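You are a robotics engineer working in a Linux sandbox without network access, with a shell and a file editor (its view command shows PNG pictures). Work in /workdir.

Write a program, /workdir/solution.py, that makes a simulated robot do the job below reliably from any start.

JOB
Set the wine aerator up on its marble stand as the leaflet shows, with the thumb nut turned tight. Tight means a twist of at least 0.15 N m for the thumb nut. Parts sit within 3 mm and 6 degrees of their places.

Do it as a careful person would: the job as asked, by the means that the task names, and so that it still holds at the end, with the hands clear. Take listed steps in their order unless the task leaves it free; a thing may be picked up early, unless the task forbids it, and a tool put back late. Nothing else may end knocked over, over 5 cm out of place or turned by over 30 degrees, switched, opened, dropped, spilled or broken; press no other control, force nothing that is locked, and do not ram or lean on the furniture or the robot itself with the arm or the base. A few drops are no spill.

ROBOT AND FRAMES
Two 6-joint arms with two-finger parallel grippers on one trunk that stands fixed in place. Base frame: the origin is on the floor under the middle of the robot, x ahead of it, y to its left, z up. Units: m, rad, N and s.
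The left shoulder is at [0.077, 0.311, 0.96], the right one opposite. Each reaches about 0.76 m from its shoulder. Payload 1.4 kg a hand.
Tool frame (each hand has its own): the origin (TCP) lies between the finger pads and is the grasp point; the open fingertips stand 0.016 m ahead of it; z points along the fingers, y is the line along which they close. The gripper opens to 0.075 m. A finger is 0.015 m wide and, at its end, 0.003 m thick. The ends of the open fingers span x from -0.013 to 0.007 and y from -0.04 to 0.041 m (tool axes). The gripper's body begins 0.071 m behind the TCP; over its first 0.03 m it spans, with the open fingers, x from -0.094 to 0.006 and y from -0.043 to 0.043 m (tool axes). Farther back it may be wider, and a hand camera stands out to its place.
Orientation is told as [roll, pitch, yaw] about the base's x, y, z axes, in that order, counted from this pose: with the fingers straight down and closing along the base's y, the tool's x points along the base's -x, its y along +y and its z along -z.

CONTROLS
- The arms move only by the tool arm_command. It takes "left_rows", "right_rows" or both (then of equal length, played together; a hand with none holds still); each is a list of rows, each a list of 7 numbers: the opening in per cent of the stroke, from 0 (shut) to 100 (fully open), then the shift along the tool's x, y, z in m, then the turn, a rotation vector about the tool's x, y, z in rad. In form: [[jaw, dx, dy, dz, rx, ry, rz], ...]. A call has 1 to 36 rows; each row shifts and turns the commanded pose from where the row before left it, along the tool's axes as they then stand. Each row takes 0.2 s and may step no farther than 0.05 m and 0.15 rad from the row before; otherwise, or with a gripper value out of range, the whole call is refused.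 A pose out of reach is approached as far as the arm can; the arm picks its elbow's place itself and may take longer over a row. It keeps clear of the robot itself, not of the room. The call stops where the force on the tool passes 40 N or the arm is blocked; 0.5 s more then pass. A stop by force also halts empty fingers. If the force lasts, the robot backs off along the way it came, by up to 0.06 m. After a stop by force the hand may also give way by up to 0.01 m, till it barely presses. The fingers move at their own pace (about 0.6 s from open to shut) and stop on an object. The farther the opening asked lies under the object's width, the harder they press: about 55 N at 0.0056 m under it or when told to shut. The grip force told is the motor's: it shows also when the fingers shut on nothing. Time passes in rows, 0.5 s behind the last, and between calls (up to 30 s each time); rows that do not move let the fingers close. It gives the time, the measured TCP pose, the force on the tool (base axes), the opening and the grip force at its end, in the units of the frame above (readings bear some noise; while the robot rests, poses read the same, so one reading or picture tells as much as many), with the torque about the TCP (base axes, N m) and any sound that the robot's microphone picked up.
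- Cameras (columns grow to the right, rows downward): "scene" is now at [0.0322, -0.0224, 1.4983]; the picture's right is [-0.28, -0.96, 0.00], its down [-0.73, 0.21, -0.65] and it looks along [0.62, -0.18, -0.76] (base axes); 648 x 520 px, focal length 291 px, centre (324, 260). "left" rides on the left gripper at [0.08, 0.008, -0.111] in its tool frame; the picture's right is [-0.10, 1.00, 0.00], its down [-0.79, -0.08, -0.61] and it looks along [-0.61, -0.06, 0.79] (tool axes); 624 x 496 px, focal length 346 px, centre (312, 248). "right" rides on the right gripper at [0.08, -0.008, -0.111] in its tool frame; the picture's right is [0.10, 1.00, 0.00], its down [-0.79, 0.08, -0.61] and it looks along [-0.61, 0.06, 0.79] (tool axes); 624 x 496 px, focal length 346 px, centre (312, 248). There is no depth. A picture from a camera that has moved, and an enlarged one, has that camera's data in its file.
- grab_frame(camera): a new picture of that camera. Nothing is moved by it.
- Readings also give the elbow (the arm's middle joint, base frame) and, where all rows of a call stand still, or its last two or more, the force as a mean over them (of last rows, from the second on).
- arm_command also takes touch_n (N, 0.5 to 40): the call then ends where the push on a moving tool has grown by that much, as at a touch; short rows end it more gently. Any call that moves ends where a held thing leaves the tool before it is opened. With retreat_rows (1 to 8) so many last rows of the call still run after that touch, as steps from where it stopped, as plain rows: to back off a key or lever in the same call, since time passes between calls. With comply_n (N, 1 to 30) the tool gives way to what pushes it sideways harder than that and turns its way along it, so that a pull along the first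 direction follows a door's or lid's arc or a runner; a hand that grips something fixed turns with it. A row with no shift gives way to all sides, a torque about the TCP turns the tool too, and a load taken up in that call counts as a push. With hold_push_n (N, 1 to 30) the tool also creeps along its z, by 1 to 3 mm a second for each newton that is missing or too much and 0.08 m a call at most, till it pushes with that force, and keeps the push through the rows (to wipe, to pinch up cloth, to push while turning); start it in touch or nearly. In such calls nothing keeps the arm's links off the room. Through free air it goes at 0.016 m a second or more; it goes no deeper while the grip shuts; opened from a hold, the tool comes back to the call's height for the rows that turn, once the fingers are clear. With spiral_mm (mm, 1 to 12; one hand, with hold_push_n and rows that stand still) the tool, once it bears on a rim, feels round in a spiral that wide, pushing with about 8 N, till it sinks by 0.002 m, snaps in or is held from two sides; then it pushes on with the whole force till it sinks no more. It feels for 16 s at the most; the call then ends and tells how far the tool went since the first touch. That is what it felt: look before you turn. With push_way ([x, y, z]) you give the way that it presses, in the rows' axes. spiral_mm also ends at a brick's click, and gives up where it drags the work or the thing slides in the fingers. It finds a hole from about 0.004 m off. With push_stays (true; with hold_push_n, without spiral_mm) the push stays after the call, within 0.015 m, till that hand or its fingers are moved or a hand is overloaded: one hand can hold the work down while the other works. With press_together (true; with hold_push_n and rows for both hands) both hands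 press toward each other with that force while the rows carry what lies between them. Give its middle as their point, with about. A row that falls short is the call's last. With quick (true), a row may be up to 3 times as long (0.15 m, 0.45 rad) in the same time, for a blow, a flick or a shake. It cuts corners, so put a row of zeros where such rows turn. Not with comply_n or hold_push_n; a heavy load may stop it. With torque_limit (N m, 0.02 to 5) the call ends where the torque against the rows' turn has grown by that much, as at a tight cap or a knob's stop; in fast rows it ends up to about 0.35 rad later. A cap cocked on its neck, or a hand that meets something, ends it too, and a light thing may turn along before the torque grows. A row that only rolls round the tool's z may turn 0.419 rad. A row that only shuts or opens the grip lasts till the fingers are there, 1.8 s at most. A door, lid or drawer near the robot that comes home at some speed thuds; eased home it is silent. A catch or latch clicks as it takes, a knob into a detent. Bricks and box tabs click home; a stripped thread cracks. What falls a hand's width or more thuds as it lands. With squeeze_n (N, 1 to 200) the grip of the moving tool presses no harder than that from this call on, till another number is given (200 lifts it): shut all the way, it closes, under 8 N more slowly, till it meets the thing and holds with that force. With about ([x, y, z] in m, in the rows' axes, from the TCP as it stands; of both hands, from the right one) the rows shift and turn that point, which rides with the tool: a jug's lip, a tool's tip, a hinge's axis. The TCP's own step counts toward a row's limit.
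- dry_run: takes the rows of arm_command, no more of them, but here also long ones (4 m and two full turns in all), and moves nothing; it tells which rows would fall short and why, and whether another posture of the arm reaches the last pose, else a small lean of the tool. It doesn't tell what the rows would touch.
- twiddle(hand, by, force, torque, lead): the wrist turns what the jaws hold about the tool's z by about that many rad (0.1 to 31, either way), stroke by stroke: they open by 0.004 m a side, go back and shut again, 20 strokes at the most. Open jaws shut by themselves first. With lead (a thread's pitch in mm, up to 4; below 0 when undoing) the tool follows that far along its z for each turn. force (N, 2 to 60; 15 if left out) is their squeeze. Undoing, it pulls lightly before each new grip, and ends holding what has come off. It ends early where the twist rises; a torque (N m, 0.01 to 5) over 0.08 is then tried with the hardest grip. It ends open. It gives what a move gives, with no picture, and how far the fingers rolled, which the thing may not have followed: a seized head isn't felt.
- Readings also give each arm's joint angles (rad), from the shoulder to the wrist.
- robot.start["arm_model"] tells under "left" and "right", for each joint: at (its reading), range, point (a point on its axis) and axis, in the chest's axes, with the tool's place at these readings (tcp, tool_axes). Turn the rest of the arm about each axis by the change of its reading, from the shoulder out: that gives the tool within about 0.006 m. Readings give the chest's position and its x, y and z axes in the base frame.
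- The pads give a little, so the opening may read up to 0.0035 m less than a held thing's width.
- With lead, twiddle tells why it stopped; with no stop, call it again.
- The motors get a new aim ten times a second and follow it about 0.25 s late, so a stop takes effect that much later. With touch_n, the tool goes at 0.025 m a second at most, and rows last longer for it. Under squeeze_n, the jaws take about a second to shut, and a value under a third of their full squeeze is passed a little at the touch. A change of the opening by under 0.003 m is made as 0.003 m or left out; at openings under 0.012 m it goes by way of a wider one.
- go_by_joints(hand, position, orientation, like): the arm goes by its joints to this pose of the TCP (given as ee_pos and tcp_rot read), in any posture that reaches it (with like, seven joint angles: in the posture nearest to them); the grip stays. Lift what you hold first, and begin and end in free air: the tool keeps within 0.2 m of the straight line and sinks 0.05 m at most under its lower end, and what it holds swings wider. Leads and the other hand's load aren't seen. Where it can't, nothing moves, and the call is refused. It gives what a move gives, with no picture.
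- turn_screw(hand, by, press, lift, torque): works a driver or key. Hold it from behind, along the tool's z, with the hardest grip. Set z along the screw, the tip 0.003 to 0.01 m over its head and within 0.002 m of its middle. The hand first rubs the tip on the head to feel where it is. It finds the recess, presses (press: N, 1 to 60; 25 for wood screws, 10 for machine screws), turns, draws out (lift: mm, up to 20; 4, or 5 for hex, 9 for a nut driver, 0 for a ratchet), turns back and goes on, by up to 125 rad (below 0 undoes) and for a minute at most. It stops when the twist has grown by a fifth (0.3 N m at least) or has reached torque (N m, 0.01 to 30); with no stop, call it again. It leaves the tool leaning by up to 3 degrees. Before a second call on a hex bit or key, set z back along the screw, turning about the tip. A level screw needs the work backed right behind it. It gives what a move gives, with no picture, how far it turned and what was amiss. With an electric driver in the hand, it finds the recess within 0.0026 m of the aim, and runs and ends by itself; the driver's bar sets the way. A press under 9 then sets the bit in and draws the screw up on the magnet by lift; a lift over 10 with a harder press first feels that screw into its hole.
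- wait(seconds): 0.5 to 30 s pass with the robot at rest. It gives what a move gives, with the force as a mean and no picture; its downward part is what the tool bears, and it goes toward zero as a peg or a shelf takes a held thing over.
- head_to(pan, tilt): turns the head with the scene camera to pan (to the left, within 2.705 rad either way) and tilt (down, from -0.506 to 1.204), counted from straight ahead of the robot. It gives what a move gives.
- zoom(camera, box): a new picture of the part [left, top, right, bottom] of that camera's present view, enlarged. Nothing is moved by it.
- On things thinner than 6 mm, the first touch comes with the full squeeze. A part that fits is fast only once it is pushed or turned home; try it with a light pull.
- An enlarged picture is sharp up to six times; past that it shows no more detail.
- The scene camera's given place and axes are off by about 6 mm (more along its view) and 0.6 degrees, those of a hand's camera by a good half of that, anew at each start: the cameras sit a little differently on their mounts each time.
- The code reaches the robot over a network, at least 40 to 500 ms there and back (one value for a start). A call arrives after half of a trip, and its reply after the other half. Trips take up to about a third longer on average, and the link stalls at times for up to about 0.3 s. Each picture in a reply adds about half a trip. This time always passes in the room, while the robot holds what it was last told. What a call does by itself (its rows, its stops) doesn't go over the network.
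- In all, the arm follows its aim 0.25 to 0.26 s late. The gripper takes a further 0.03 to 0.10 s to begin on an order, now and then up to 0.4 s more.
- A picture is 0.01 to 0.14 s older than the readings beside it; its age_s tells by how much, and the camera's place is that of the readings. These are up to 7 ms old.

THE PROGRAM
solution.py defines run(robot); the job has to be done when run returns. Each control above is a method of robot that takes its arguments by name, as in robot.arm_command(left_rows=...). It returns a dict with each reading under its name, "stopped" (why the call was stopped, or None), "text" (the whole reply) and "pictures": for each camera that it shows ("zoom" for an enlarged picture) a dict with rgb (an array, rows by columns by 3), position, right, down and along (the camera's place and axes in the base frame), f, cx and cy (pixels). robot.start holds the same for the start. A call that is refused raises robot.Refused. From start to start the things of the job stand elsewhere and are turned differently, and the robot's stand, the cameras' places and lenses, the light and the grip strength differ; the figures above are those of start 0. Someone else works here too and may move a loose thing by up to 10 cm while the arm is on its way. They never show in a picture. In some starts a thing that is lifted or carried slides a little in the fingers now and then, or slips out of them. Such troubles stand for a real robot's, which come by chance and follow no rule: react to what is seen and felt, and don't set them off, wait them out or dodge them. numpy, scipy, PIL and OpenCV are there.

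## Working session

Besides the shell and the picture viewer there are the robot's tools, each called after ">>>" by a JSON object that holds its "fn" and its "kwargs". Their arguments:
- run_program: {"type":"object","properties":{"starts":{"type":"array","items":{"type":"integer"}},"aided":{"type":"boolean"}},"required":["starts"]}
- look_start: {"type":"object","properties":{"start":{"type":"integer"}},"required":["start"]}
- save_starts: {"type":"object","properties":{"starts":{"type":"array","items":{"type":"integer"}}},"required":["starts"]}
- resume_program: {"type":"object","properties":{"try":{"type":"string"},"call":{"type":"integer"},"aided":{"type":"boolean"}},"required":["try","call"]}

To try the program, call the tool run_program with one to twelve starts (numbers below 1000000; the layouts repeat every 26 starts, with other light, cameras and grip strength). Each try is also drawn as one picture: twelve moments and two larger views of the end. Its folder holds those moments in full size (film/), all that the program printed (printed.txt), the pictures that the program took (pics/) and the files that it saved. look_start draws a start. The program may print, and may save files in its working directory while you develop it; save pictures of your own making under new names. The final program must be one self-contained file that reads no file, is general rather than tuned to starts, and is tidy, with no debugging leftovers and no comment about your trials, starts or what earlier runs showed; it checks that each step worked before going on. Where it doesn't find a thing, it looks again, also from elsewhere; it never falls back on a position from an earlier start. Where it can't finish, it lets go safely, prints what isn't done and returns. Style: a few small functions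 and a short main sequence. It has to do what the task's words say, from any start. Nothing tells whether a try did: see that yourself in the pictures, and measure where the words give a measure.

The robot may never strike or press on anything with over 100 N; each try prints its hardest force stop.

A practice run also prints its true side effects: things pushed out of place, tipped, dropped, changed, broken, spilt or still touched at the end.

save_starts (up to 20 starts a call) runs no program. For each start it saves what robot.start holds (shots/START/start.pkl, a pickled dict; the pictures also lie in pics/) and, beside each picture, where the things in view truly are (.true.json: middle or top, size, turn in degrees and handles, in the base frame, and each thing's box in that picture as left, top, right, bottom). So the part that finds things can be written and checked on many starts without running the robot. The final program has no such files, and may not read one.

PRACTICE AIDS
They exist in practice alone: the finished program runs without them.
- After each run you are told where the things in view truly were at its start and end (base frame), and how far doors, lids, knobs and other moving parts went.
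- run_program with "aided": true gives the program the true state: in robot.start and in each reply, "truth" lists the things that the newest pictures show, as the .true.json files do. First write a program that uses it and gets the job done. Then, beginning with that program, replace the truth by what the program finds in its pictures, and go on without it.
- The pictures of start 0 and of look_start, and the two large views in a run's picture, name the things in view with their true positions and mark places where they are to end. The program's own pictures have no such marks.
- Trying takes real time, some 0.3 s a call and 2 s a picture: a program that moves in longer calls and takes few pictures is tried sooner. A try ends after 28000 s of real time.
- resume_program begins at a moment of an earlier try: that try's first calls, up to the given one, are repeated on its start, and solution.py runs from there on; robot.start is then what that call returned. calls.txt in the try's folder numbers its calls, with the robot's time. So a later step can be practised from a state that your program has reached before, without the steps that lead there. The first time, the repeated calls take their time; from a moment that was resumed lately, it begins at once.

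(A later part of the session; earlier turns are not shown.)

```bash
cd /workdir && cat seeing.py job.py
```

```text
from arms import *


class Head:
    """The scene camera; the first fit settles how it sits on its mount."""

    side = 'scene'

    def __init__(self, robot):
        self.robot, self.mount, self.unsure = robot, np.eye(4), 1

    def aim(self, pan, tilt):
        self.robot.head_to(pan=pan, tilt=tilt)
        self.lens = self.robot.grab_frame(camera='scene')['pictures']['scene']
        self.pose = camera_pose(self.lens)

    def sway(self):
        return Play(self.pose[:3, 3], 0.006 * self.unsure, 0.01 * self.unsure)

    def learn(self, play):
        self.mount, self.unsure = inv(self.pose) @ play.motion() @ self.pose @ self.mount, 0


def shoot(eye, points=None):
    """A view from a camera, enlarged round the points if there are any."""
    if points is None:
        picture = eye.robot.grab_frame(camera=eye.side)['pictures'][eye.side]
    else:
        lens = View(eye.lens, eye.pose @ eye.mount)
        u = lens.project(points)
        half = lens.size / 2 * np.clip((np.ptp(u, axis=0) / lens.size).max(), 1 / 6, 1)
        middle = np.clip((u.min(0) + u.max(0)) / 2, half, lens.size - half)
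        picture = eye.robot.zoom(camera=eye.side, box=np.r_[middle - half, middle + half].tolist())['pictures']['zoom']
    if isinstance(eye, Hand):
        eye.reading = camera_pose(picture) @ inv(eye.told_mount)
    return View(picture, eye.pose @ eye.mount)


def surround(points, margin):
    return (np.reshape(points, (-1, 1, 3)) + margin * np.r_[np.eye(3), -np.eye(3)]).reshape(-1, 3)


class Look:
    """Pictures that one camera takes from one place, and the poses of the things that fit them best."""

    def __init__(self, cell, eye):
        self.eye, self.sway, self.views, self.bodies = eye, eye.sway(), [], {}
        self.plays = {eye: [self.sway]}
        for thing in cell.seen:
            self.loosen(thing, *thing.unrest)
        self.blinds = [Body(shape, hand.pose @ frame((0, side * hand.gap / 2, 0)), *self.plays.get(hand, []))
                       for hand in cell.hands for side, shape in (*FINGERS.items(), (0, PALM))]

    def loosen(self, thing, shift, twist):
        """Lets a thing shift and turn by about so much, as far as what it rests on or is held by allows."""
        if isinstance(thing.parent, Hand):
            tool = thing.parent.pose
            play = Play(tool[:3, 3], shift * np.array([1, .5, 1]), twist * np.array([.3, 1, .3]), tool[:3, :3])
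        else:
            free = thing.rocks
            play = Play(thing.middle, shift * np.array([1, 1, free]), twist * np.array([free, free, 1]))
        self.plays[thing] = [*self.plays.get(thing.parent, []), play]
        self.bodies[thing] = Body(thing.shape, thing.pose, *self.plays[thing])
        for rider, body in self.bodies.items():
            if rider.parent is thing:
                body.plays[:-1] = self.plays[thing]
        return play

    def shoot(self, points=None):
        self.views.append(shoot(self.eye, points))
        self.views[-1].plays = [self.sway]

    def hull(self, thing):
        """Where a thing now seems to be, for a camera that is taken at its word."""
        return carry(inv(self.sway.motion()) @ self.bodies[thing].pose, thing.shape.hull)

    def orient(self):
        """Searches for the camera's own pose, by all that it sees."""
        search(self.views, list(self.bodies.values()), self.sway, self.blinds, 2000)

    def seek(self, thing, shift, twist):
        """Searches for a thing near its expected pose."""
        play = self.loosen(thing, shift, twist)
        search(self.views[-1:], [self.bodies[thing]], play, [*self.bodies.values(), *self.blinds], 2000)

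    def fit(self):
        share = refine(self.views, list(self.bodies.values()), self.blinds)
        return {thing: share[body] for thing, body in self.bodies.items()}

    def accept(self, *things):
        self.eye.learn(self.sway)
        for thing in things:
            thing.put(self.bodies[thing].pose, thing.parent)


def sightings(view, shape, attitudes, spot, half):
    """Scores and poses at which a shape, slid about a spot in each attitude, fits the picture best."""
    step = np.clip(shape.span * 0.03, 0.002, 0.006)
    slides = np.mgrid[-half[0]:half[0]:step, -half[1]:half[1]:step, :1].reshape(3, -1).T @ spot[:3, :3].T
    shifts = (slides @ view.pose[:3, :3]).astype(np.float32)
    tolerance, found = 1.2 * step * view.f / norm((inv(view.pose) @ spot)[:3, 3]), []
    for attitude in attitudes:
        o = Outline(view, Body(shape, spot @ attitude), (), 50, False)
        points = carry(inv(view.pose), o.points).astype(np.float32) + shifts[:, None]
        score = o.score(view.centre.astype(np.float32) + view.f * points[..., :2] / points[..., 2:], tolerance)
        for _ in range(3):
            k = score.argmax()
            found.append((score[k] / o.weight.sum(), view, frame(slides[k]) @ spot @ attitude))
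            score[norm(slides - slides[k], axis=1) < 0.025] = 0
    return found


def best_fit(thing, found, others):
    """Fits the most promising sightings that are not other things; gives the best share of edges and its pose."""
    tried, best = [], (0, None)
    for _, view, pose in sorted(found, key=lambda item: -item[0]):
        middle = carry(pose, thing.shape.middle)
        taken = thing.rocks and any(o.distance(middle) < 0.002 for o in others if o.shape is not BOARD)
        if taken or any(norm(offset(pose, old) * np.repeat([100, 2], 3)) < 1 for old in tried):
            continue
        tried.append(pose)
        play = Play(middle, (.003, .003, 0), (.2 * thing.rocks, .2 * thing.rocks, .06))
        body = Body(thing.shape, pose, play)
        search([view], [body], play, others, 1000)
        best = max(best, (refine([view], [body], others)[body], body.pose), key=lambda item: item[0])
        if len(tried) == 5 or best[0] > 0.85:
            break
    return best
from seeing import *

TABLE_HEIGHT = 0.77
PAD, FINGERTIP = np.array([-0.002, 0, 0.006]), np.array([FINGER_EDGE, 0, 0.016])
YAWS, TILTS = np.radians(np.arange(0, 360, 15)), np.radians([15, 25, 33, 40, 47])
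BACK_OFF = 0.055


def lifted(pose, height):
    return frame(np.multiply.outer(height, UP)) @ pose


def backed(pose, length=BACK_OFF):
    return pose @ frame(np.multiply.outer(-length, UP))


def grasps(yaws, tilts, lows):
    """Tool poses with the pads on the z axis and the fingertips at low heights, by yaw and by kind."""
    yaw, tilt, low = (grid.reshape(len(yaws), -1) for grid in np.meshgrid(yaws, tilts, lows, indexing='ij'))
    R = pointing(yaw, tilt)
    return frame(np.dstack([-(R @ PAD)[..., :2], low - (R @ FINGERTIP)[..., 2]]), R)


class Part(Thing):
    """A part with its place on the stand, the depth of that seat, and how it is gripped (mm and N)."""

    def __init__(self, name, shape, place, depth, width, lows, squeeze):
        super().__init__(name, shape, unrest=(0.0007, 0.01))
        self.place, self.depth, self.width = frame(np.divide(place, 1000)), depth / 1000, width / 1000
        self.squeeze, self.round, self.rocks = squeeze, shape is not RING_ARM, 1
        self.grasps = grasps(YAWS if self.round else YAWS[::6], TILTS, np.divide(lows, 1000))
        self.opening = min(self.width + 0.022, 0.075)

    def attitudes(self):
        """The ways in which it may rest: upright, or leaning on an edge."""
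        middle = self.shape.middle
        if not self.round:
            return spin(np.radians(np.arange(0, 360, 8))) @ frame(middle * [-1, -1, 0])
        return [np.eye(4), *about(middle, 0.45 * spin(YAWS[::4])[:, :3, 0])]


def block(name, x, y, z, parent=None, turned=np.eye(4)):
    """A box to keep out of, by its bounds in mm."""
    shape = Shape(sweep([(0, 0), (0, 1)], half=(1, 1), sides=4))
    shape.blocks = np.array([[0, np.ptp(x) / 2, np.ptp(y) / 2, 0, *z]]) / 1000
    return Thing(name, shape, parent, turned @ frame((np.mean(x) / 1000, np.mean(y) / 1000, 0)))


class Cell:
    """The robot's head and hands, and all that is known of the things on the table."""

    def __init__(self, robot):
        self.head, self.hands = Head(robot), [Hand(robot, side) for side in ('left', 'right')]
        self.board = Thing('board', BOARD)
        self.holder = Thing('holder', HOLDER, self.board, frame((0.131, -0.045, 0)), (0.001, 0))
        self.stand = Thing('stand', STAND, unrest=(0.0005, 0.004))
        self.cup = Part('drip cup', CUP, (25, 0, 20), 5, 57, [7.5], 25)
        self.ring_arm = Part('ring arm', RING_ARM, (-50, 0, 190), 31, 26, [3.5, 10.5], 50)
        self.nut = Part('thumb nut', NUT, (-50, 0, 210), 11, 28, [4, 7], 30)
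        self.aerator = Part('aerator', AERATOR, (25, 0, 138), 60, 52.6, [66], 25)
        self.sieve = Part('sieve', SIEVE, (25, 0, 224), 14, 53, [15.5], 25)
        self.parts = [self.cup, self.ring_arm, self.nut, self.aerator, self.sieve]
        self.room = [block('table', (-900, 900), (-900, 900), (-500, -9), self.board),
                     block('leaflet', (-900, 900), (0, 900), (-100, 600), self.board,
                           frame((0, 0.105, -0.009), turn((-0.62, 0, 0)))),
                     block('trunk', (-300, 160), (-220, 220), (0, 900))]

    @property
    def seen(self):
        return [thing for thing in (self.board, self.holder, self.stand, *self.parts)
                if thing.local is not None and (thing is not self.holder or self.board.local is not None)]

    def other(self, hand):
        return self.hands[hand is self.hands[0]]

    def obstacles(self, hand, *but):
        return [thing for thing in (*self.seen, *self.room, self.other(hand))
                if thing is not hand.load and thing not in but]


# ---------------------------------------------------------------- finding things

def park(cell, *hands):
    for hand in hands:
        if norm(offset(hand.pose, hand.rest)) > 0.15:
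            unknown = [block('work', (380, 900), (-900, 900), (0, 1050)), cell.other(hand)]
            hand.travel(hand.rest, unknown if cell.board.local is None else cell.obstacles(hand))


def region(spot, half, height):
    return carry(spot, [(x * half[0], y * half[1], z) for x in (-1, 1) for y in (-1, 1) for z in (0, height)])


def find_stand(cell, view, spot):
    share, pose = best_fit(cell.stand, sightings(view, STAND, spin(np.radians(np.arange(0, 360, 8))), spot, (.22, .3)), [])
    if share < 0.65:
        raise Mishap('the stand is not to be seen')
    cell.stand.put(pose)


def survey(cell):
    """Finds the stand and the board under it, and sets the head's camera by them."""
    park(cell, *cell.hands)
    cell.head.aim(0., 0.95)
    spot = frame((0.47, 0, TABLE_HEIGHT))
    view = shoot(cell.head, region(spot, (.25, .35), .03))
    find_stand(cell, view, spot)
    yaws = spin(np.radians(np.arange(-180, 0, 2)))
    share, pose = best_fit(cell.board, sightings(view, BOARD, yaws, frame(cell.stand.pose[:3, 3]), (.15, .15)), [cell.stand])
    if share < 0.6:
        raise Mishap('the board is not to be seen')
    cell.board.put(pose)
    look = Look(cell, cell.head)
    look.loosen(cell.board, 0.01, 0.02)
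    look.loosen(cell.stand, 0.01, 0.02)
    look.shoot(surround(look.hull(cell.board), 0.03))
    look.shoot(surround(look.hull(cell.stand), 0.01))
    look.fit()
    look.accept(cell.board, cell.stand)


def find_parts(cell, parts):
    """Searches the board and the table round it for parts, in four enlarged pictures."""
    park(cell, *cell.hands)
    spots = [cell.board.pose @ frame((x, -0.03, 0)) for x in (-.285, -.095, .095, .285)]
    views = [shoot(cell.head, region(spot, (.135, .16), .04)) for spot in spots]
    for part in parts:
        part.local = None
    for part in sorted(parts, key=lambda part: -part.shape.span):
        found = [f for view, spot in zip(views, spots) for f in sightings(view, part.shape, part.attitudes(), spot, (.1, .15))]
        share, pose = best_fit(part, found, cell.seen)
        note('found', part.name, share, pose)  # dev
        if share > 0.62:
            part.put(pose)


def calibrate(cell, hand):
    """Shows the stand to a hand's camera, to learn how the arm and the camera differ from what they tell."""
    poses = frame(cell.stand.pose[:3, 3] + 0.19 * UP, pointing(YAWS, np.radians(30)))
    poses[:, :2, 3] -= 0.17 * unit(poses[:, :2, 2])
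    q = hand.joints(poses)
    room = hand.clearances(q, hand.gap, cell.obstacles(hand)).min(0).clip(None, 0.05)
    for k in np.argsort(-room * 20 - hand.arm.slack(q).clip(None, 0.2) * 5 + abs(q[:, 4] - np.pi / 2))[:3]:
        hand.travel(poses[k], cell.obstacles(hand))
        look = Look(cell, hand)
        look.shoot()
        look.orient()
        look.fit()
        view = look.views[0]
        mount = Play(view.guess[:3, 3], (.0015, .0015, .004), .004, view.guess[:3, :3])
        view.plays.append(mount)
        search(look.views, look.blinds[3 * cell.hands.index(hand):][:2], mount, look.blinds)
        look.bodies.update(enumerate(look.blinds[3 * cell.hands.index(hand):][:2]))
        if look.fit()[cell.stand] > 0.5:
            hand.mount, hand.calibrated = inv(hand.pose) @ mount.motion() @ view.guess, True
            return look.accept()
    raise Mishap('the hand camera does not see the stand')


def examine(cell, hand, doubts, wide=True, points=None):
    """Measures things with a hand's camera, each with its expected shift and turn; gives those that it misses."""
    look = Look(cell, hand)
    if wide:
        look.shoot()
        look.orient()
        for thing, doubt in doubts.items():
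            look.seek(thing, *doubt)
        look.fit()
    parts = [look.hull(thing) for thing in doubts if thing is not cell.stand]
    look.shoot(surround(np.concatenate(parts + ([] if points is None else [points])), 0.008))
    for thing, doubt in doubts.items():
        if not wide:
            look.seek(thing, *doubt)
    share = look.fit()
    share[cell.stand] = max(share[thing] for thing in cell.seen if cell.stand in (thing, thing.parent) and thing is not cell.nut)
    missed = [thing for thing in doubts if share[thing] < 0.5]
    if not missed:
        look.accept(*doubts)
    return missed


# ---------------------------------------------------------------- choosing grasps

def rate(cell, hand, part, poses, rise):
    """The cost of gripping or releasing at tool poses, with a way straight up and a way back along the fingers."""
    ways = np.array([poses, backed(poses, .02), backed(poses), lifted(poses, rise / 2), lifted(poses, rise)])
    q = hand.joints(ways)
    slack, cost = hand.arm.slack(q).min(0), np.full(poses.shape[:-2], np.inf)
    near = slack > 0.04
    gaps = hand.clearances(q[:, near], part.opening, cell.obstacles(hand, part, cell.other(hand)))
    cost[near] = np.where(gaps.min((0, 1)) > 0.0005, np.exp(-gaps / 0.007).max(1).sum(0), np.inf)
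    return cost + np.exp(-slack / 0.15) + 0.1 * abs(q[0, ..., 4] - np.pi / 2) + 0.1 * abs(q[0, ..., 5])


def rate_grasps(cell, hand, part, pose, rise=0.04, spun=False):
    """The cost of each of a part's grasps when it is at a pose; if spun, at its best turn about its axis."""
    cost = rate(cell, hand, part, pose @ part.grasps, rise)
    return cost.min(0) + 0 * part.grasps[..., 0, 0] if spun and part.round else cost


def place_of(cell, part):
    return cell.stand.pose @ part.place


def free_spots(cell, part, count=25):
    """Poses in which a part could be set down on the board, clear of the other things."""
    spots = RNG.uniform([-.22, -.07, 0], [.22, .06, 0], (1500, 3))
    spots = frame(spots) @ spin(RNG.uniform(0, 2 * np.pi, len(spots))) @ frame(part.shape.middle * [-1, -1, 0])
    aboard = (abs(carry(spots, part.shape.hull)[..., :2]) < [.247, .097]).all((1, 2))
    spots = cell.board.pose @ spots[aboard]
    room = [thing.distance(carry(spots, part.shape.hull)).min(1) for thing in cell.seen if thing not in (part, cell.board)]
    return spots[np.min(room, 0) > 0.02][:count]


def plan(cell, part):
    """The best hand and grasp for taking a part to its place, and the spot for a new grasp on the way if it needs one."""
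    takes = {hand: rate_grasps(cell, hand, part, part.pose) for hand in cell.hands}
    gives = {hand: rate_grasps(cell, hand, part, place_of(cell, part), part.depth + 0.015, True) for hand in cell.hands}
    options = [(takes[hand] + gives[hand], hand, None) for hand in cell.hands]
    if min(cost.min() for cost, *_ in options) > 5:
        for spot in free_spots(cell, part):
            there = {hand: rate_grasps(cell, hand, part, spot) for hand in cell.hands}
            onward = min((there[hand] + gives[hand]).min() for hand in cell.hands)
            options += [(takes[hand] + (there[hand].min(0) if part.round else there[hand]) + onward, hand, spot)
                        for hand in cell.hands]
    cost, hand, spot = min(options, key=lambda option: option[0].min())
    if not np.isfinite(cost.min()):
        raise Mishap(f'the {part.name} cannot be gripped where it lies')
    note('plan', part.name, hand.side, cost.min(), np.unravel_index(cost.argmin(), cost.shape), spot is not None)  # dev
    return hand, part.grasps.reshape(-1, 4, 4)[cost.argmin()], spot


# ---------------------------------------------------------------- handling

def spun_like(part, pose, like):
    """A round part's pose, turned about its own axis to come nearest to another."""
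    return pose @ spin(angle(UP, np.eye(3)[0], (inv(pose) @ like)[:3, 0])) if part.round else pose


def pick(cell, part):
    """Takes a part up; gives the hand, and the spot for a new grasp if it needs one."""
    doubt = (0.007, 0.15)
    for attempt in range(4):
        hand, grasp, spot = plan(cell, part)
        if attempt and hand is last and norm(offset(hand.pose, backed(part.pose @ grasp)) * np.repeat([30, 3], 3)) < 1:
            break
        park(cell, cell.other(hand))
        if not hand.calibrated:
            calibrate(cell, hand)
        hand.jaw, last = part.opening / 0.075 * 100, hand
        hand.travel(backed(part.pose @ grasp), cell.obstacles(hand))
        before = part.pose
        if examine(cell, hand, {part: doubt}):
            raise Mishap(f'the {part.name} is not where it was')
        part.put(spun_like(part, part.pose, before))
    hand.slide(backed(part.pose @ grasp, 0.04), within=0.002)
    hand.slide(backed(part.pose @ grasp, 0.012), within=0.002)
    before = part.pose
    if examine(cell, hand, {part: (0.002, 0.03)}, False):
        hand.slide(backed(hand.pose), within=0.003)
        raise Mishap(f'the {part.name} is not where it was')
    hand.slide(spun_like(part, part.pose, before) @ grasp, 0.006)
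    hand.grip(0, squeeze_n=part.squeeze)
    note('gripped', hand.gap)  # dev
    if abs(hand.gap - part.width) > 0.005:
        hand.grip(part.opening)
        hand.slide(backed(hand.pose), within=0.003)
        raise Mishap(f'the fingers missed the {part.name}')
    part.put(part.pose, hand)
    hand.load = part
    hand.slide(lifted(hand.pose, 0.04), within=0.003)
    if examine(cell, hand, {part: (0.002, 0.05)}, False):
        raise Mishap(f'the {part.name} is not seen in the hand')
    return hand, spot


def best_spin(cell, hand, part, target, rise):
    """The turn about its axis at which a held part is best set down at a target."""
    turns = spin(YAWS if part.round else YAWS[:1])
    cost = rate(cell, hand, part, target @ turns @ inv(part.local), rise)
    if not np.isfinite(cost.min()):
        raise Mishap(f'the {part.name} does not lie well in the hand')
    return turns[cost.argmin()]


def align(cell, hand, part, height, doubt, wide=False):
    """Measures the held part against the stand; gives the tool pose that has it at a height over its place."""
    seat = carry(place_of(cell, part), part.shape.hull)
    if missed := examine(cell, hand, {part: (0.001, 0.03), cell.stand: doubt}, wide, seat[seat[:, 2] > seat[:, 2].max() - 0.04]):
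        raise Mishap(f'the {missed[0].name} is not where it was')
    return lifted(spun_like(part, place_of(cell, part), part.pose), height) @ inv(part.local)


def bring(cell, hand, part):
    """Brings a held part to just over the mouth of its seat."""
    over = part.depth + 0.015
    turned = best_spin(cell, hand, part, place_of(cell, part), over)
    hand.travel(lifted(place_of(cell, part) @ turned, over + 0.01) @ inv(part.local), cell.obstacles(hand))
    hand.slide(align(cell, hand, part, part.depth + 0.004, (0.003, 0.02), True))
    for _ in range(4):
        goal = align(cell, hand, part, part.depth + 0.004, (0.0007, 0.005))
        note('  left', offset(part.pose, goal @ part.local))  # dev
        if norm(offset(part.pose, goal @ part.local) * [1, 1, .3, .04, .04, .04]) < 0.0007:
            break
        hand.slide(goal, 0.005, 0.0003)


def lower(cell, hand, part):
    """Lowers a part into its seat, step by step."""
    for height in (*np.arange(part.depth - 0.006, 0.003, -0.012), 0):
        hand.slide(align(cell, hand, part, height, (0.0005, 0.004)), 0.004, 0.001)
    goal = align(cell, hand, part, 0, (0.0005, 0.004))
    note('  seated', offset(part.pose, goal @ part.local))  # dev


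def release(cell, hand, part, parent=None):
    part.put(part.pose, parent)
    hand.load = None
    hand.grip(part.opening)
    hand.slide(backed(hand.pose), within=0.003)


def set_down(cell, hand, part, spot):
    target = spot @ best_spin(cell, hand, part, spot, 0.04)
    hand.travel(lifted(target, 0.03) @ inv(part.local), cell.obstacles(hand))
    examine(cell, hand, {part: (0.001, 0.03)})
    hand.slide(spun_like(part, target, part.pose) @ inv(part.local), 0.005, 0.001)
    release(cell, hand, part)


def mount(cell, part):
    hand, spot = pick(cell, part)
    if spot is not None:
        set_down(cell, hand, part, spot)
        hand, spot = pick(cell, part)
    bring(cell, hand, part)
    lower(cell, hand, part)
    release(cell, hand, part, cell.stand)
    examine(cell, hand, {part: (0.002, 0.03), cell.stand: (0.001, 0.005)}, False)
    note('  placed', offset(spun_like(part, place_of(cell, part), part.pose), part.pose))  # dev


def stroke_of(cell, hand):
    """The grasps on the seated nut along the longest clockwise stroke that a hand can make."""
    nut, post = cell.nut, place_of(cell, cell.nut)
    facing = angle(UP, post[:3, 0], post[:3, 3] - hand.arm.points[0])
    kinds = grasps(facing + np.radians(np.arange(70, -71, -5)), np.radians([33, 40, 47, 54]), [0.005])
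    fine = np.isfinite(rate(cell, hand, nut, post @ kinds, 0.01)) & (hand.arm.slack(hand.joints(post @ kinds)) > 0.2)
    runs = [run for k in range(kinds.shape[1]) for run in np.split(kinds[:, k], 1 + np.flatnonzero(np.diff(fine[:, k])))[int(~fine[0, k])::2]]
    return max(runs, key=len, default=[])


def note(*a): pass  # dev
```

```bash
cd /workdir && cat harness.py dev.py emu.py t3.py mont.py viz.py; ls runs; cat solution.py
```

```text
"""dev only: logging robot wrapper"""
import sys,pickle,time,os,numpy as np
try:
    import threadpoolctl; threadpoolctl.threadpool_limits(1)
except Exception: pass
np.set_printoptions(precision=4,suppress=True,linewidth=170)
class Rec:
    def __init__(s,robot):
        s.r=robot; s.start=robot.start; s.Refused=robot.Refused; s.n=0; s.last=dict(robot.start); s.truth={}; s.t0=time.time()
        s._add('start',{},robot.start)
    def _add(s,n,k,r):
        e={a:b for a,b in r.items() if a!='pictures'}
        e['pictures']={a:{x:y for x,y in p.items() if x!='rgb'} for a,p in r.get('pictures',{}).items()}
        e['call']=n;e['args']=k;e['n']=s.n;e['tag']=''
        s.last.update({a:b for a,b in r.items() if a!='pictures'})
        for t in r.get('truth') or []: s.truth[t['name']]=t
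        e['state']={a:b for a,b in s.last.items() if a not in('text','arm_model','pictures','truth')}
        with open('log.pkl','ab') as f: pickle.dump(e,f)
    def __getattr__(s,n):
        if n.startswith('__'): raise AttributeError(n)
        def f(**k):
            r=getattr(s.r,n)(**k); s.n+=1; s._add(n,k,r)
            if r.get('stopped'): print('  STOPPED call',s.n,r['stopped'])
            return r
        return f
    def __reduce__(s): return (type(None),())

import cv2, traceback
LOG=[None]; ROBOT=[None]
def fmt(a):
    if isinstance(a,np.ndarray):
        if a.shape==(4,4): return f"p{(a[:3,3]*1000).round(1)} yaw{np.degrees(np.arctan2(a[1,0],a[0,0])):.1f} tilt{np.degrees(np.arccos(np.clip(a[2,2],-1,1))):.1f}"
        if a.shape==(6,): return f"{(a[:3]*1000).round(1)}mm {np.degrees(a[3:]).round(1)}deg"
    if isinstance(a,(float,np.floating)): return f"{a:.4g}"
    if isinstance(a,tuple): return '('+','.join(fmt(x) for x in a)+')'
    return str(a)
def note(*a):
    r=ROBOT[0]
    with open('trace.txt','a') as f: f.write((f"[{r.n} {r.last.get('time_s',0):.0f}s] " if isinstance(r,Rec) else '')+' '.join(fmt(x) for x in a)+'\n')
def install(job,robot,overlays=True):
    """patch logging into the program's modules"""
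    import seeing,viz,arms
    ROBOT[0]=robot; job.note=note; os.makedirs('ov',exist_ok=True)
    if hasattr(seeing.Look,'_fit'): return
    seeing.Look._fit=seeing.Look.fit
    def fit(s):
        r=s._fit(); n=getattr(ROBOT[0],'n',0)
        txt=' '.join(f"{getattr(t,'name',str(t)).split()[-1]}{v:.2f}" for t,v in r.items() if v>0)
        note('    fit',s.eye.side,len(s.views),txt,'sway',s.sway.scale@s.sway.x)
        if overlays:
            cv2.imwrite(f'ov/{n:04d}.jpg',viz.overlay(s.views[-1],list(s.bodies.values()),s.blinds,text=f'{n} '+txt)[:,:,::-1])
        return r
    seeing.Look.fit=fit
    arms.Hand._command=arms.Hand.command
    def command(s,moves,**k):
        why=s._command(moves,**k); L=ROBOT[0].last
        note('      move',s.side,len(moves),'d',np.sum(moves,0),'F',np.array(L[s.side+'_force']),'T',np.array(L[s.side+'_torque']),'gap',s.gap,why or '')
        return why
    arms.Hand.command=command
class P(pickle.Pickler):
    def persistent_id(s,o):
        import parts
        if isinstance(o,Rec): return 'robot'
        if isinstance(o,parts.Shape):
            for k,v in vars(parts).items():
                if v is o: return k
class U(pickle.Unpickler):
    def persistent_load(s,k):
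        import parts
        return ROBOT[0] if k=='robot' else getattr(parts,k)
def save(name,*state):
    with open(f'ck_{name}.pkl','wb') as f: P(f).dump((ROBOT[0].n,state))
    note('CHECKPOINT',name,'call',ROBOT[0].n)
def restore(path):
    n,state=U(open(path,'rb')).load(); ROBOT[0].n=n
    return state
def truth_error(cell):
    import json
    N={'stand':'marble aerator stand','sieve':'sediment sieve','aerator':'wine aerator'}
    T=ROBOT[0].truth; out=[]
    if N['stand'] not in T: return
    d0=cell.stand.middle-T[N['stand']]['centre']
    for p in cell.parts:
        t=T.get(N.get(p.name,p.name))
        if t and p.local is not None: out.append(f"{p.name.split()[-1]}{((p.middle-t['centre']-d0)*1000).round().astype(int)}")
    note('vs truth: stand',(d0*1000).round(),*out)
import sys,pickle,time,numpy as np
from kin import *
np.set_printoptions(precision=4,suppress=True,linewidth=160)
class Rec:
    """Wraps robot, logs every reply to log.pkl."""
    def __init__(s,robot):
        s.r=robot; s.start=robot.start; s.Refused=robot.Refused; s.log=[]; s.last=dict(robot.start); s.tag=''
        s._add('start',{},robot.start)
    def _add(s,n,k,r):
        e={a:b for a,b in r.items() if a!='pictures'}
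        e['pictures']={a:{x:y for x,y in p.items() if x!='rgb'} for a,p in r.get('pictures',{}).items()}
        e['call']=n;e['args']=k;e['tag']=s.tag;e['n']=len(s.log)
        s.last.update({a:b for a,b in r.items() if a not in('pictures',)})
        e['state']={a:b for a,b in s.last.items() if a not in('text','arm_model','pictures')}
        s.log.append(e)
        with open('log.pkl','ab') as f: pickle.dump(e,f)
    def __getattr__(s,n):
        def f(**k):
            r=getattr(s.r,n)(**k); s._add(n,k,r); return r
        return f
def load(run):
    import glob
    d=glob.glob(f'/workdir/runs/{int(run):03d}_*')[0]; L=[]
    with open(d+'/log.pkl','rb') as f:
        while True:
            try:L.append(pickle.load(f))
            except EOFError:break
    return d,L
def pose(rb,side): return np.array(rb.last[side+'_ee_pos']),rpy2R(rb.last[side+'_tcp_rot'])
def rows_to(p0,R0,p1,R1,jaw,step=0.025,turn=0.1):
    w=logR(R0.T@R1); n=int(max(1,np.ceil(max(np.linalg.norm(p1-p0)/step,np.linalg.norm(w)/turn))))
    return [[jaw,*map(float,(R0@rv(w*i/n)).T@(p1-p0)/n),*map(float,w/n)] for i in range(n)]
JAW={'left':100,'right':100}
def move(rb,side,p,R=None,jaw=None,step=0.025,turn=0.1,**k):
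    p0,R0=pose(rb,side)
    if jaw is not None: JAW[side]=jaw
    rows=rows_to(p0,R0,np.array(p,float),R0 if R is None else R,JAW[side],step,turn)
    for i in range(0,len(rows),36):
        r=rb.arm_command(**{side+'_rows':rows[i:i+36]},**k)
        if r['stopped']: print('STOP',r['stopped']);break
    return r
def T(yaw,tilt): return toolR(np.radians(yaw),np.radians(tilt))
def proj(c,P):
    d=np.asarray(P,float)-c['position']; z=d@c['along']
    return np.stack([c['cx']+c['f']*(d@c['right'])/z,c['cy']+c['f']*(d@c['down'])/z],-1)
def zoom_at(rb,cam,P,size):
    """zoom on point P with a field 'size' metres wide"""
    c=rb.grab_frame(camera=cam)['pictures'][cam] if not hasattr(rb,'cams') or cam not in rb.__dict__.get('cams',{}) else rb.cams[cam]
    u=proj(c,P); h=c['f']*size/2/((np.asarray(P)-c['position'])@c['along']); H,W=c['rgb'].shape[:2]
    hv=h*H/W; u=np.clip(u,[h,hv],[W-h,H-hv])
    return rb.zoom(camera=cam,box=[float(u[0]-h),float(u[1]-hv),float(u[0]+h),float(u[1]+hv)])['pictures']['zoom']
def pics(run):
    """list of pictures (with rgb, tag, state, truth) of a run, in order"""
    import glob,cv2,os
    d,L=load(run); F=sorted(glob.glob(d+'/pics/*.png')); out=[]
    first={os.path.basename(f)[4:-4]:f for f in F if os.path.basename(f).startswith('000_')}
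    rest=[f for f in F if not os.path.basename(f).startswith('000_')]
    rest.sort(key=lambda f:int(os.path.basename(f).split('_')[0]))
    need=sum(len(e['pictures']) for e in L[1:]); rest=rest[len(rest)-need:] if len(rest)>need else rest
    k=0
    for e in L:
        for name,c in e['pictures'].items():
            if e['call']=='start':
                if name not in first: continue
                f=first[name]
            else: f=rest[k];k+=1
            c=dict(c);c['file']=f;c['cam']=e['args'].get('camera',name);c['state']=e['state'];c['tag']=e['tag'];c['truth']=e.get('truth');c['id']=int(os.path.basename(f).split('_')[0])
            c['rgb']=cv2.imread(f)[:,:,::-1].copy();out.append(c)
    return out
def rawpic(f):
    import json,cv2
    c={k:np.array(v) if isinstance(v,list) else v for k,v in json.load(open(f[:-4]+'.json')).items()}
    c['rgb']=cv2.imread(f)[:,:,::-1].copy();c['file']=f;return c
def camto(rb,side,target,dist,yaw,tilt,off=0.25,**k):
    R=T(yaw,tilt); cam=np.array([0.08,0,-0.111]); a=0.657-off
    d=R@np.array([-np.sin(a),0,np.cos(a)])
    return move(rb,side,np.array(target)-d*dist-R@cam,R,**k)
"""dev only: offline head camera from the tiles of run 008"""
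import glob,cv2,json,pickle,numpy as np
from dev import rawpic
class Emu:
    class Refused(Exception): pass
    def __init__(s,n):
        d=f'/workdir/runs/008_start{n}'
        s.start=pickle.load(open(f'/workdir/shots/{n}/start.pkl','rb'))
        s.wide=rawpic(sorted(glob.glob(d+'/pics/*_scene.png'))[-1])
        Z=[rawpic(f) for f in sorted(glob.glob(d+'/pics/*_zoom.png'))]
        s.big=np.vstack([np.hstack([z['rgb'] for z in Z[4*j:4*j+4]]) for j in range(3)]); s.z=Z[0]
        s.truth={t['name']:t for t in json.load(open(f'/workdir/shots/{n}/pics/000_scene.true.json'))['things']}; s.count=0
        L=[];f=open(d+'/log.pkl','rb')
        while True:
            try:L.append(pickle.load(f))
            except EOFError:break
        s.last=L[-1]['state']
    def head_to(s,**k): return s.last
    def grab_frame(s,camera): return {'pictures':{'scene':s.wide}}
    def zoom(s,camera,box):
        s.count+=1
        w=s.wide;k=648/(box[2]-box[0]);p=dict(w,f=w['f']*k,cx=(w['cx']-box[0])*k,cy=(w['cy']-box[1])*k)
        def warp(im,c):
            a=c['f']/p['f'];im=cv2.GaussianBlur(im,(0,0),max(0.01,0.9*np.sqrt(max(a*a-1,0))))
            return cv2.warpAffine(im,np.array([[a,0,c['cx']-.5-a*(p['cx']-.5)],[0,a,c['cy']-.5-a*(p['cy']-.5)]]),(648,520),flags=cv2.INTER_LINEAR|cv2.WARP_INVERSE_MAP)
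        m=warp(np.full(s.big.shape,255,np.uint8),s.z)>250
        im=np.where(m,warp(s.big,s.z),warp(w['rgb'],w)).astype(float)
        p['rgb']=(im+np.random.randn(*im.shape)*(2 if k<5 else 0)).clip(0,255).astype(np.uint8)
        return {'pictures':{'zoom':p}}
NAMES={'stand':'marble aerator stand','cup':'drip cup','arm':'ring arm','aerator':'wine aerator','sieve':'sediment sieve','nut':'thumb nut','board':'black work board'}
import job,harness,sys,time,os
from job import *
from emu import Emu
import arms
os.chdir('tmp')
def note(*a): print('   ',' '.join(harness.fmt(x) for x in a))
job.note=note
def fake(s,moves,**k):
    for m in moves: s.reading=s.reading@frame(m[:3],turn(m[3:]))
    print('     rows',len(moves),end='')
arms.Hand.command=fake
for n in map(int,sys.argv[1:]):
    print('start',n);rb=Emu(n);cell=Cell(rb);t=time.time()
    survey(cell);find_parts(cell,cell.parts);print(' t',time.time()-t)
    for p in cell.parts:
        t=time.time()
        try: plan(cell,p)
        except Mishap as e: print(e)
        p.put(place_of(cell,p),cell.stand)
    print(' t',time.time()-t)
import sys
from PIL import Image, ImageDraw
def mont(files,out,cols=2,scale=1.0,label=True):
    ims=[Image.open(f).convert('RGB') if isinstance(f,str) else Image.fromarray(f) for f in files]
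    w=int(max(i.width for i in ims)*scale);h=int(max(i.height for i in ims)*scale)
    rows=(len(ims)+cols-1)//cols
    M=Image.new('RGB',(w*cols,h*rows))
    for k,i in enumerate(ims):
        i=i.resize((int(i.width*scale),int(i.height*scale)),Image.LANCZOS)
        if label and isinstance(files[k],str):
            ImageDraw.Draw(i).text((3,3),'/'.join(files[k].split('/')[-3:]),fill=(255,255,0))
        M.paste(i,((k%cols)*w,(k//cols)*h))
    M.save(out)
if __name__=='__main__':
    mont(sys.argv[4:],sys.argv[1],int(sys.argv[2]),float(sys.argv[3]))
from geo import *
def overlay(view,bodies,others=(),scale=1,text=None):
    im=cv2.resize(view.rgb,None,fx=scale,fy=scale,interpolation=cv2.INTER_CUBIC)
    for o in outlines([view],bodies,others,2000):
        for u,s_ in zip((o.u+.5)*scale-.5,o.weight>.9):
            cv2.circle(im,tuple(int(x) for x in np.round(u*16)),10,(0,255,0) if s_ else (0,255,255),-1,cv2.LINE_AA,4)
    if text: cv2.putText(im,text,(4,16),0,0.55,(255,0,0),2)
    return im
001_start0
003_start0
004_start0
005_start0
006_start0
007_start0
008_start0
008_start1
008_start10
008_start11
008_start2
008_start3
008_start4
008_start5
008_start6
008_start7
008_start8
008_start9
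009_start0
010_start0
011_start0
012_start0
013_start0
import sys; sys.path.insert(0,'/workdir')
import job, harness, traceback
from job import *
from harness import Rec, install, save, restore, truth_error
def run(robot):
    robot=Rec(robot)
    h=Hand(robot,'left');A=h.arm
    out=open('trace.txt','w')
    G=frame((0.44,0.12,1.06))@grasps(np.radians(-26+np.arange(55,-56,-5)),np.radians([50]),[0.005])[:,0]
    Q=A.solve(G)
    rpy=Rotation.from_matrix(G[11][:3,:3]@pointing(0,0)).as_euler('xyz')
    h.note(robot.go_by_joints(hand='left',position=G[11][:3,3].tolist(),orientation=rpy.tolist()))
    C=[G[11]]
    def rep(tag):
        print(tag,'lag',((A.solve(C[0])-h.q)*1000).round(1),'pos',(offset(C[0],h.reading)[:3]*1000).round(1),file=out)
    def go(qs,tag):
        T=np.r_[[C[0]],A.pose(np.array(qs))];M=inv(T[:-1])@T[1:]
        h.command(np.c_[M[:,:3,3],rotvec(M)]);C[0]=T[-1];rep(tag)
    def wait(t): h.note(robot.wait(seconds=t));rep(f'  wait{t}')
    rep('sync');wait(1);wait(3)
    for k in range(2):
        go(Q[10::-1] if k==0 else Q[::-1],'back fast');wait(.5);wait(1);wait(3)
        go(Q,'fwd fast');wait(.5);wait(1);wait(3)
    go(Q[::-1],'back fast');wait(2)
    for k in range(2,23,2): go(Q[k-1:k+1],f'fwd {k}')
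    for k in range(20,9,-2): go(Q[k:k+2][::-1],f'back {k}')
    wait(3)
    q=Q[10].copy()
    for d in [1]*6+[-1]*10+[1]*4:
        q=q+d*np.array([1,2,2,3,3,3])*.001;go([q],f'step {d}')
    wait(2)
    for amp in(1,1):
        q=q+np.array([5,-10,10,-20,20,20])*.001*amp
        go([q+np.array([3,6,9,18,12,12])*.001*(-1)**k*(1-k/8) for k in range(9)],'dither');wait(1)
    out.close()
```

```bash
cd /workdir && ls runs/009_start0 runs/012_start0 && ls runs/009_start0/ov | tr '\n' ' ' && cat shots/0/pics/000_scene.true.json | head -c 2500; nproc; free -g
```

```text
runs/009_start0:
calls.txt
ck_arm.pkl
ck_cup.pkl
ck_nutover.pkl
ck_survey.pkl
film
film.png
log.pkl
ov
pics
printed.txt
solution.py
trace.txt

runs/012_start0:
calls.txt
film
film.png
log.pkl
ov
pics
printed.txt
solution.py
trace.txt
0007.jpg 0013.jpg 0015.jpg 0016.jpg 0019.jpg 0025.jpg 0027.jpg 0028.jpg 0032.jpg 0036.jpg 0040.jpg 0044.jpg 0045.jpg 0049.jpg 0053.jpg 0056.jpg 0058.jpg 0059.jpg 0062.jpg 0069.jpg 0071.jpg 0072.jpg 0075.jpg 0076.jpg 0080.jpg 0083.jpg 0085.jpg 0088.jpg 0090.jpg 0091.jpg 0094.jpg 0100.jpg 0102.jpg 0103.jpg 0106.jpg 0110.jpg 0114.jpg 0118.jpg {"time_s": 0.0, "things": [{"name": "marble aerator stand", "centre": [0.508, -0.005, 0.88], "size": [0.16, 0.104, 0.221], "yaw": -90.0, "tilt": 0, "foot_top_z": [0.769, 0.99], "box": [237, 257, 305, 325]}, {"name": "drip cup", "centre": [0.413, 0.125, 0.778], "size": [0.057, 0.057, 0.018], "yaw": -90.0, "tilt": 0, "foot_top_z": [0.769, 0.787], "box": [219, 333, 243, 357]}, {"name": "ring arm", "centre": [0.518, 0.17, 0.779], "size": [0.116, 0.056, 0.02], "yaw": -90.0, "tilt": 0, "foot_top_z": [0.769, 0.789], "box": [188, 304, 234, 326]}, {"name": "wine aerator", "centre": [0.417, -0.202, 0.819], "size": [0.052, 0.052, 0.1], "yaw": 158.0, "tilt":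 0, "foot_top_z": [0.769, 0.869], "box": [342, 286, 363, 316]}, {"name": "sediment sieve", "centre": [0.519, -0.187, 0.781], "size": [0.053, 0.053, 0.024], "yaw": 6.0, "tilt": 0, "foot_top_z": [0.769, 0.793], "box": [325, 275, 343, 292]}, {"name": "thumb nut", "centre": [0.372, -0.006, 0.778], "size": [0.028, 0.028, 0.018], "yaw": 147.0, "tilt": 0, "foot_top_z": [0.769, 0.787], "box": [278, 340, 290, 352]}]}2
               total        used        free      shared  buff/cache   available
Mem:               3           0           3           0           0           3
Swap:              0           0           0
```

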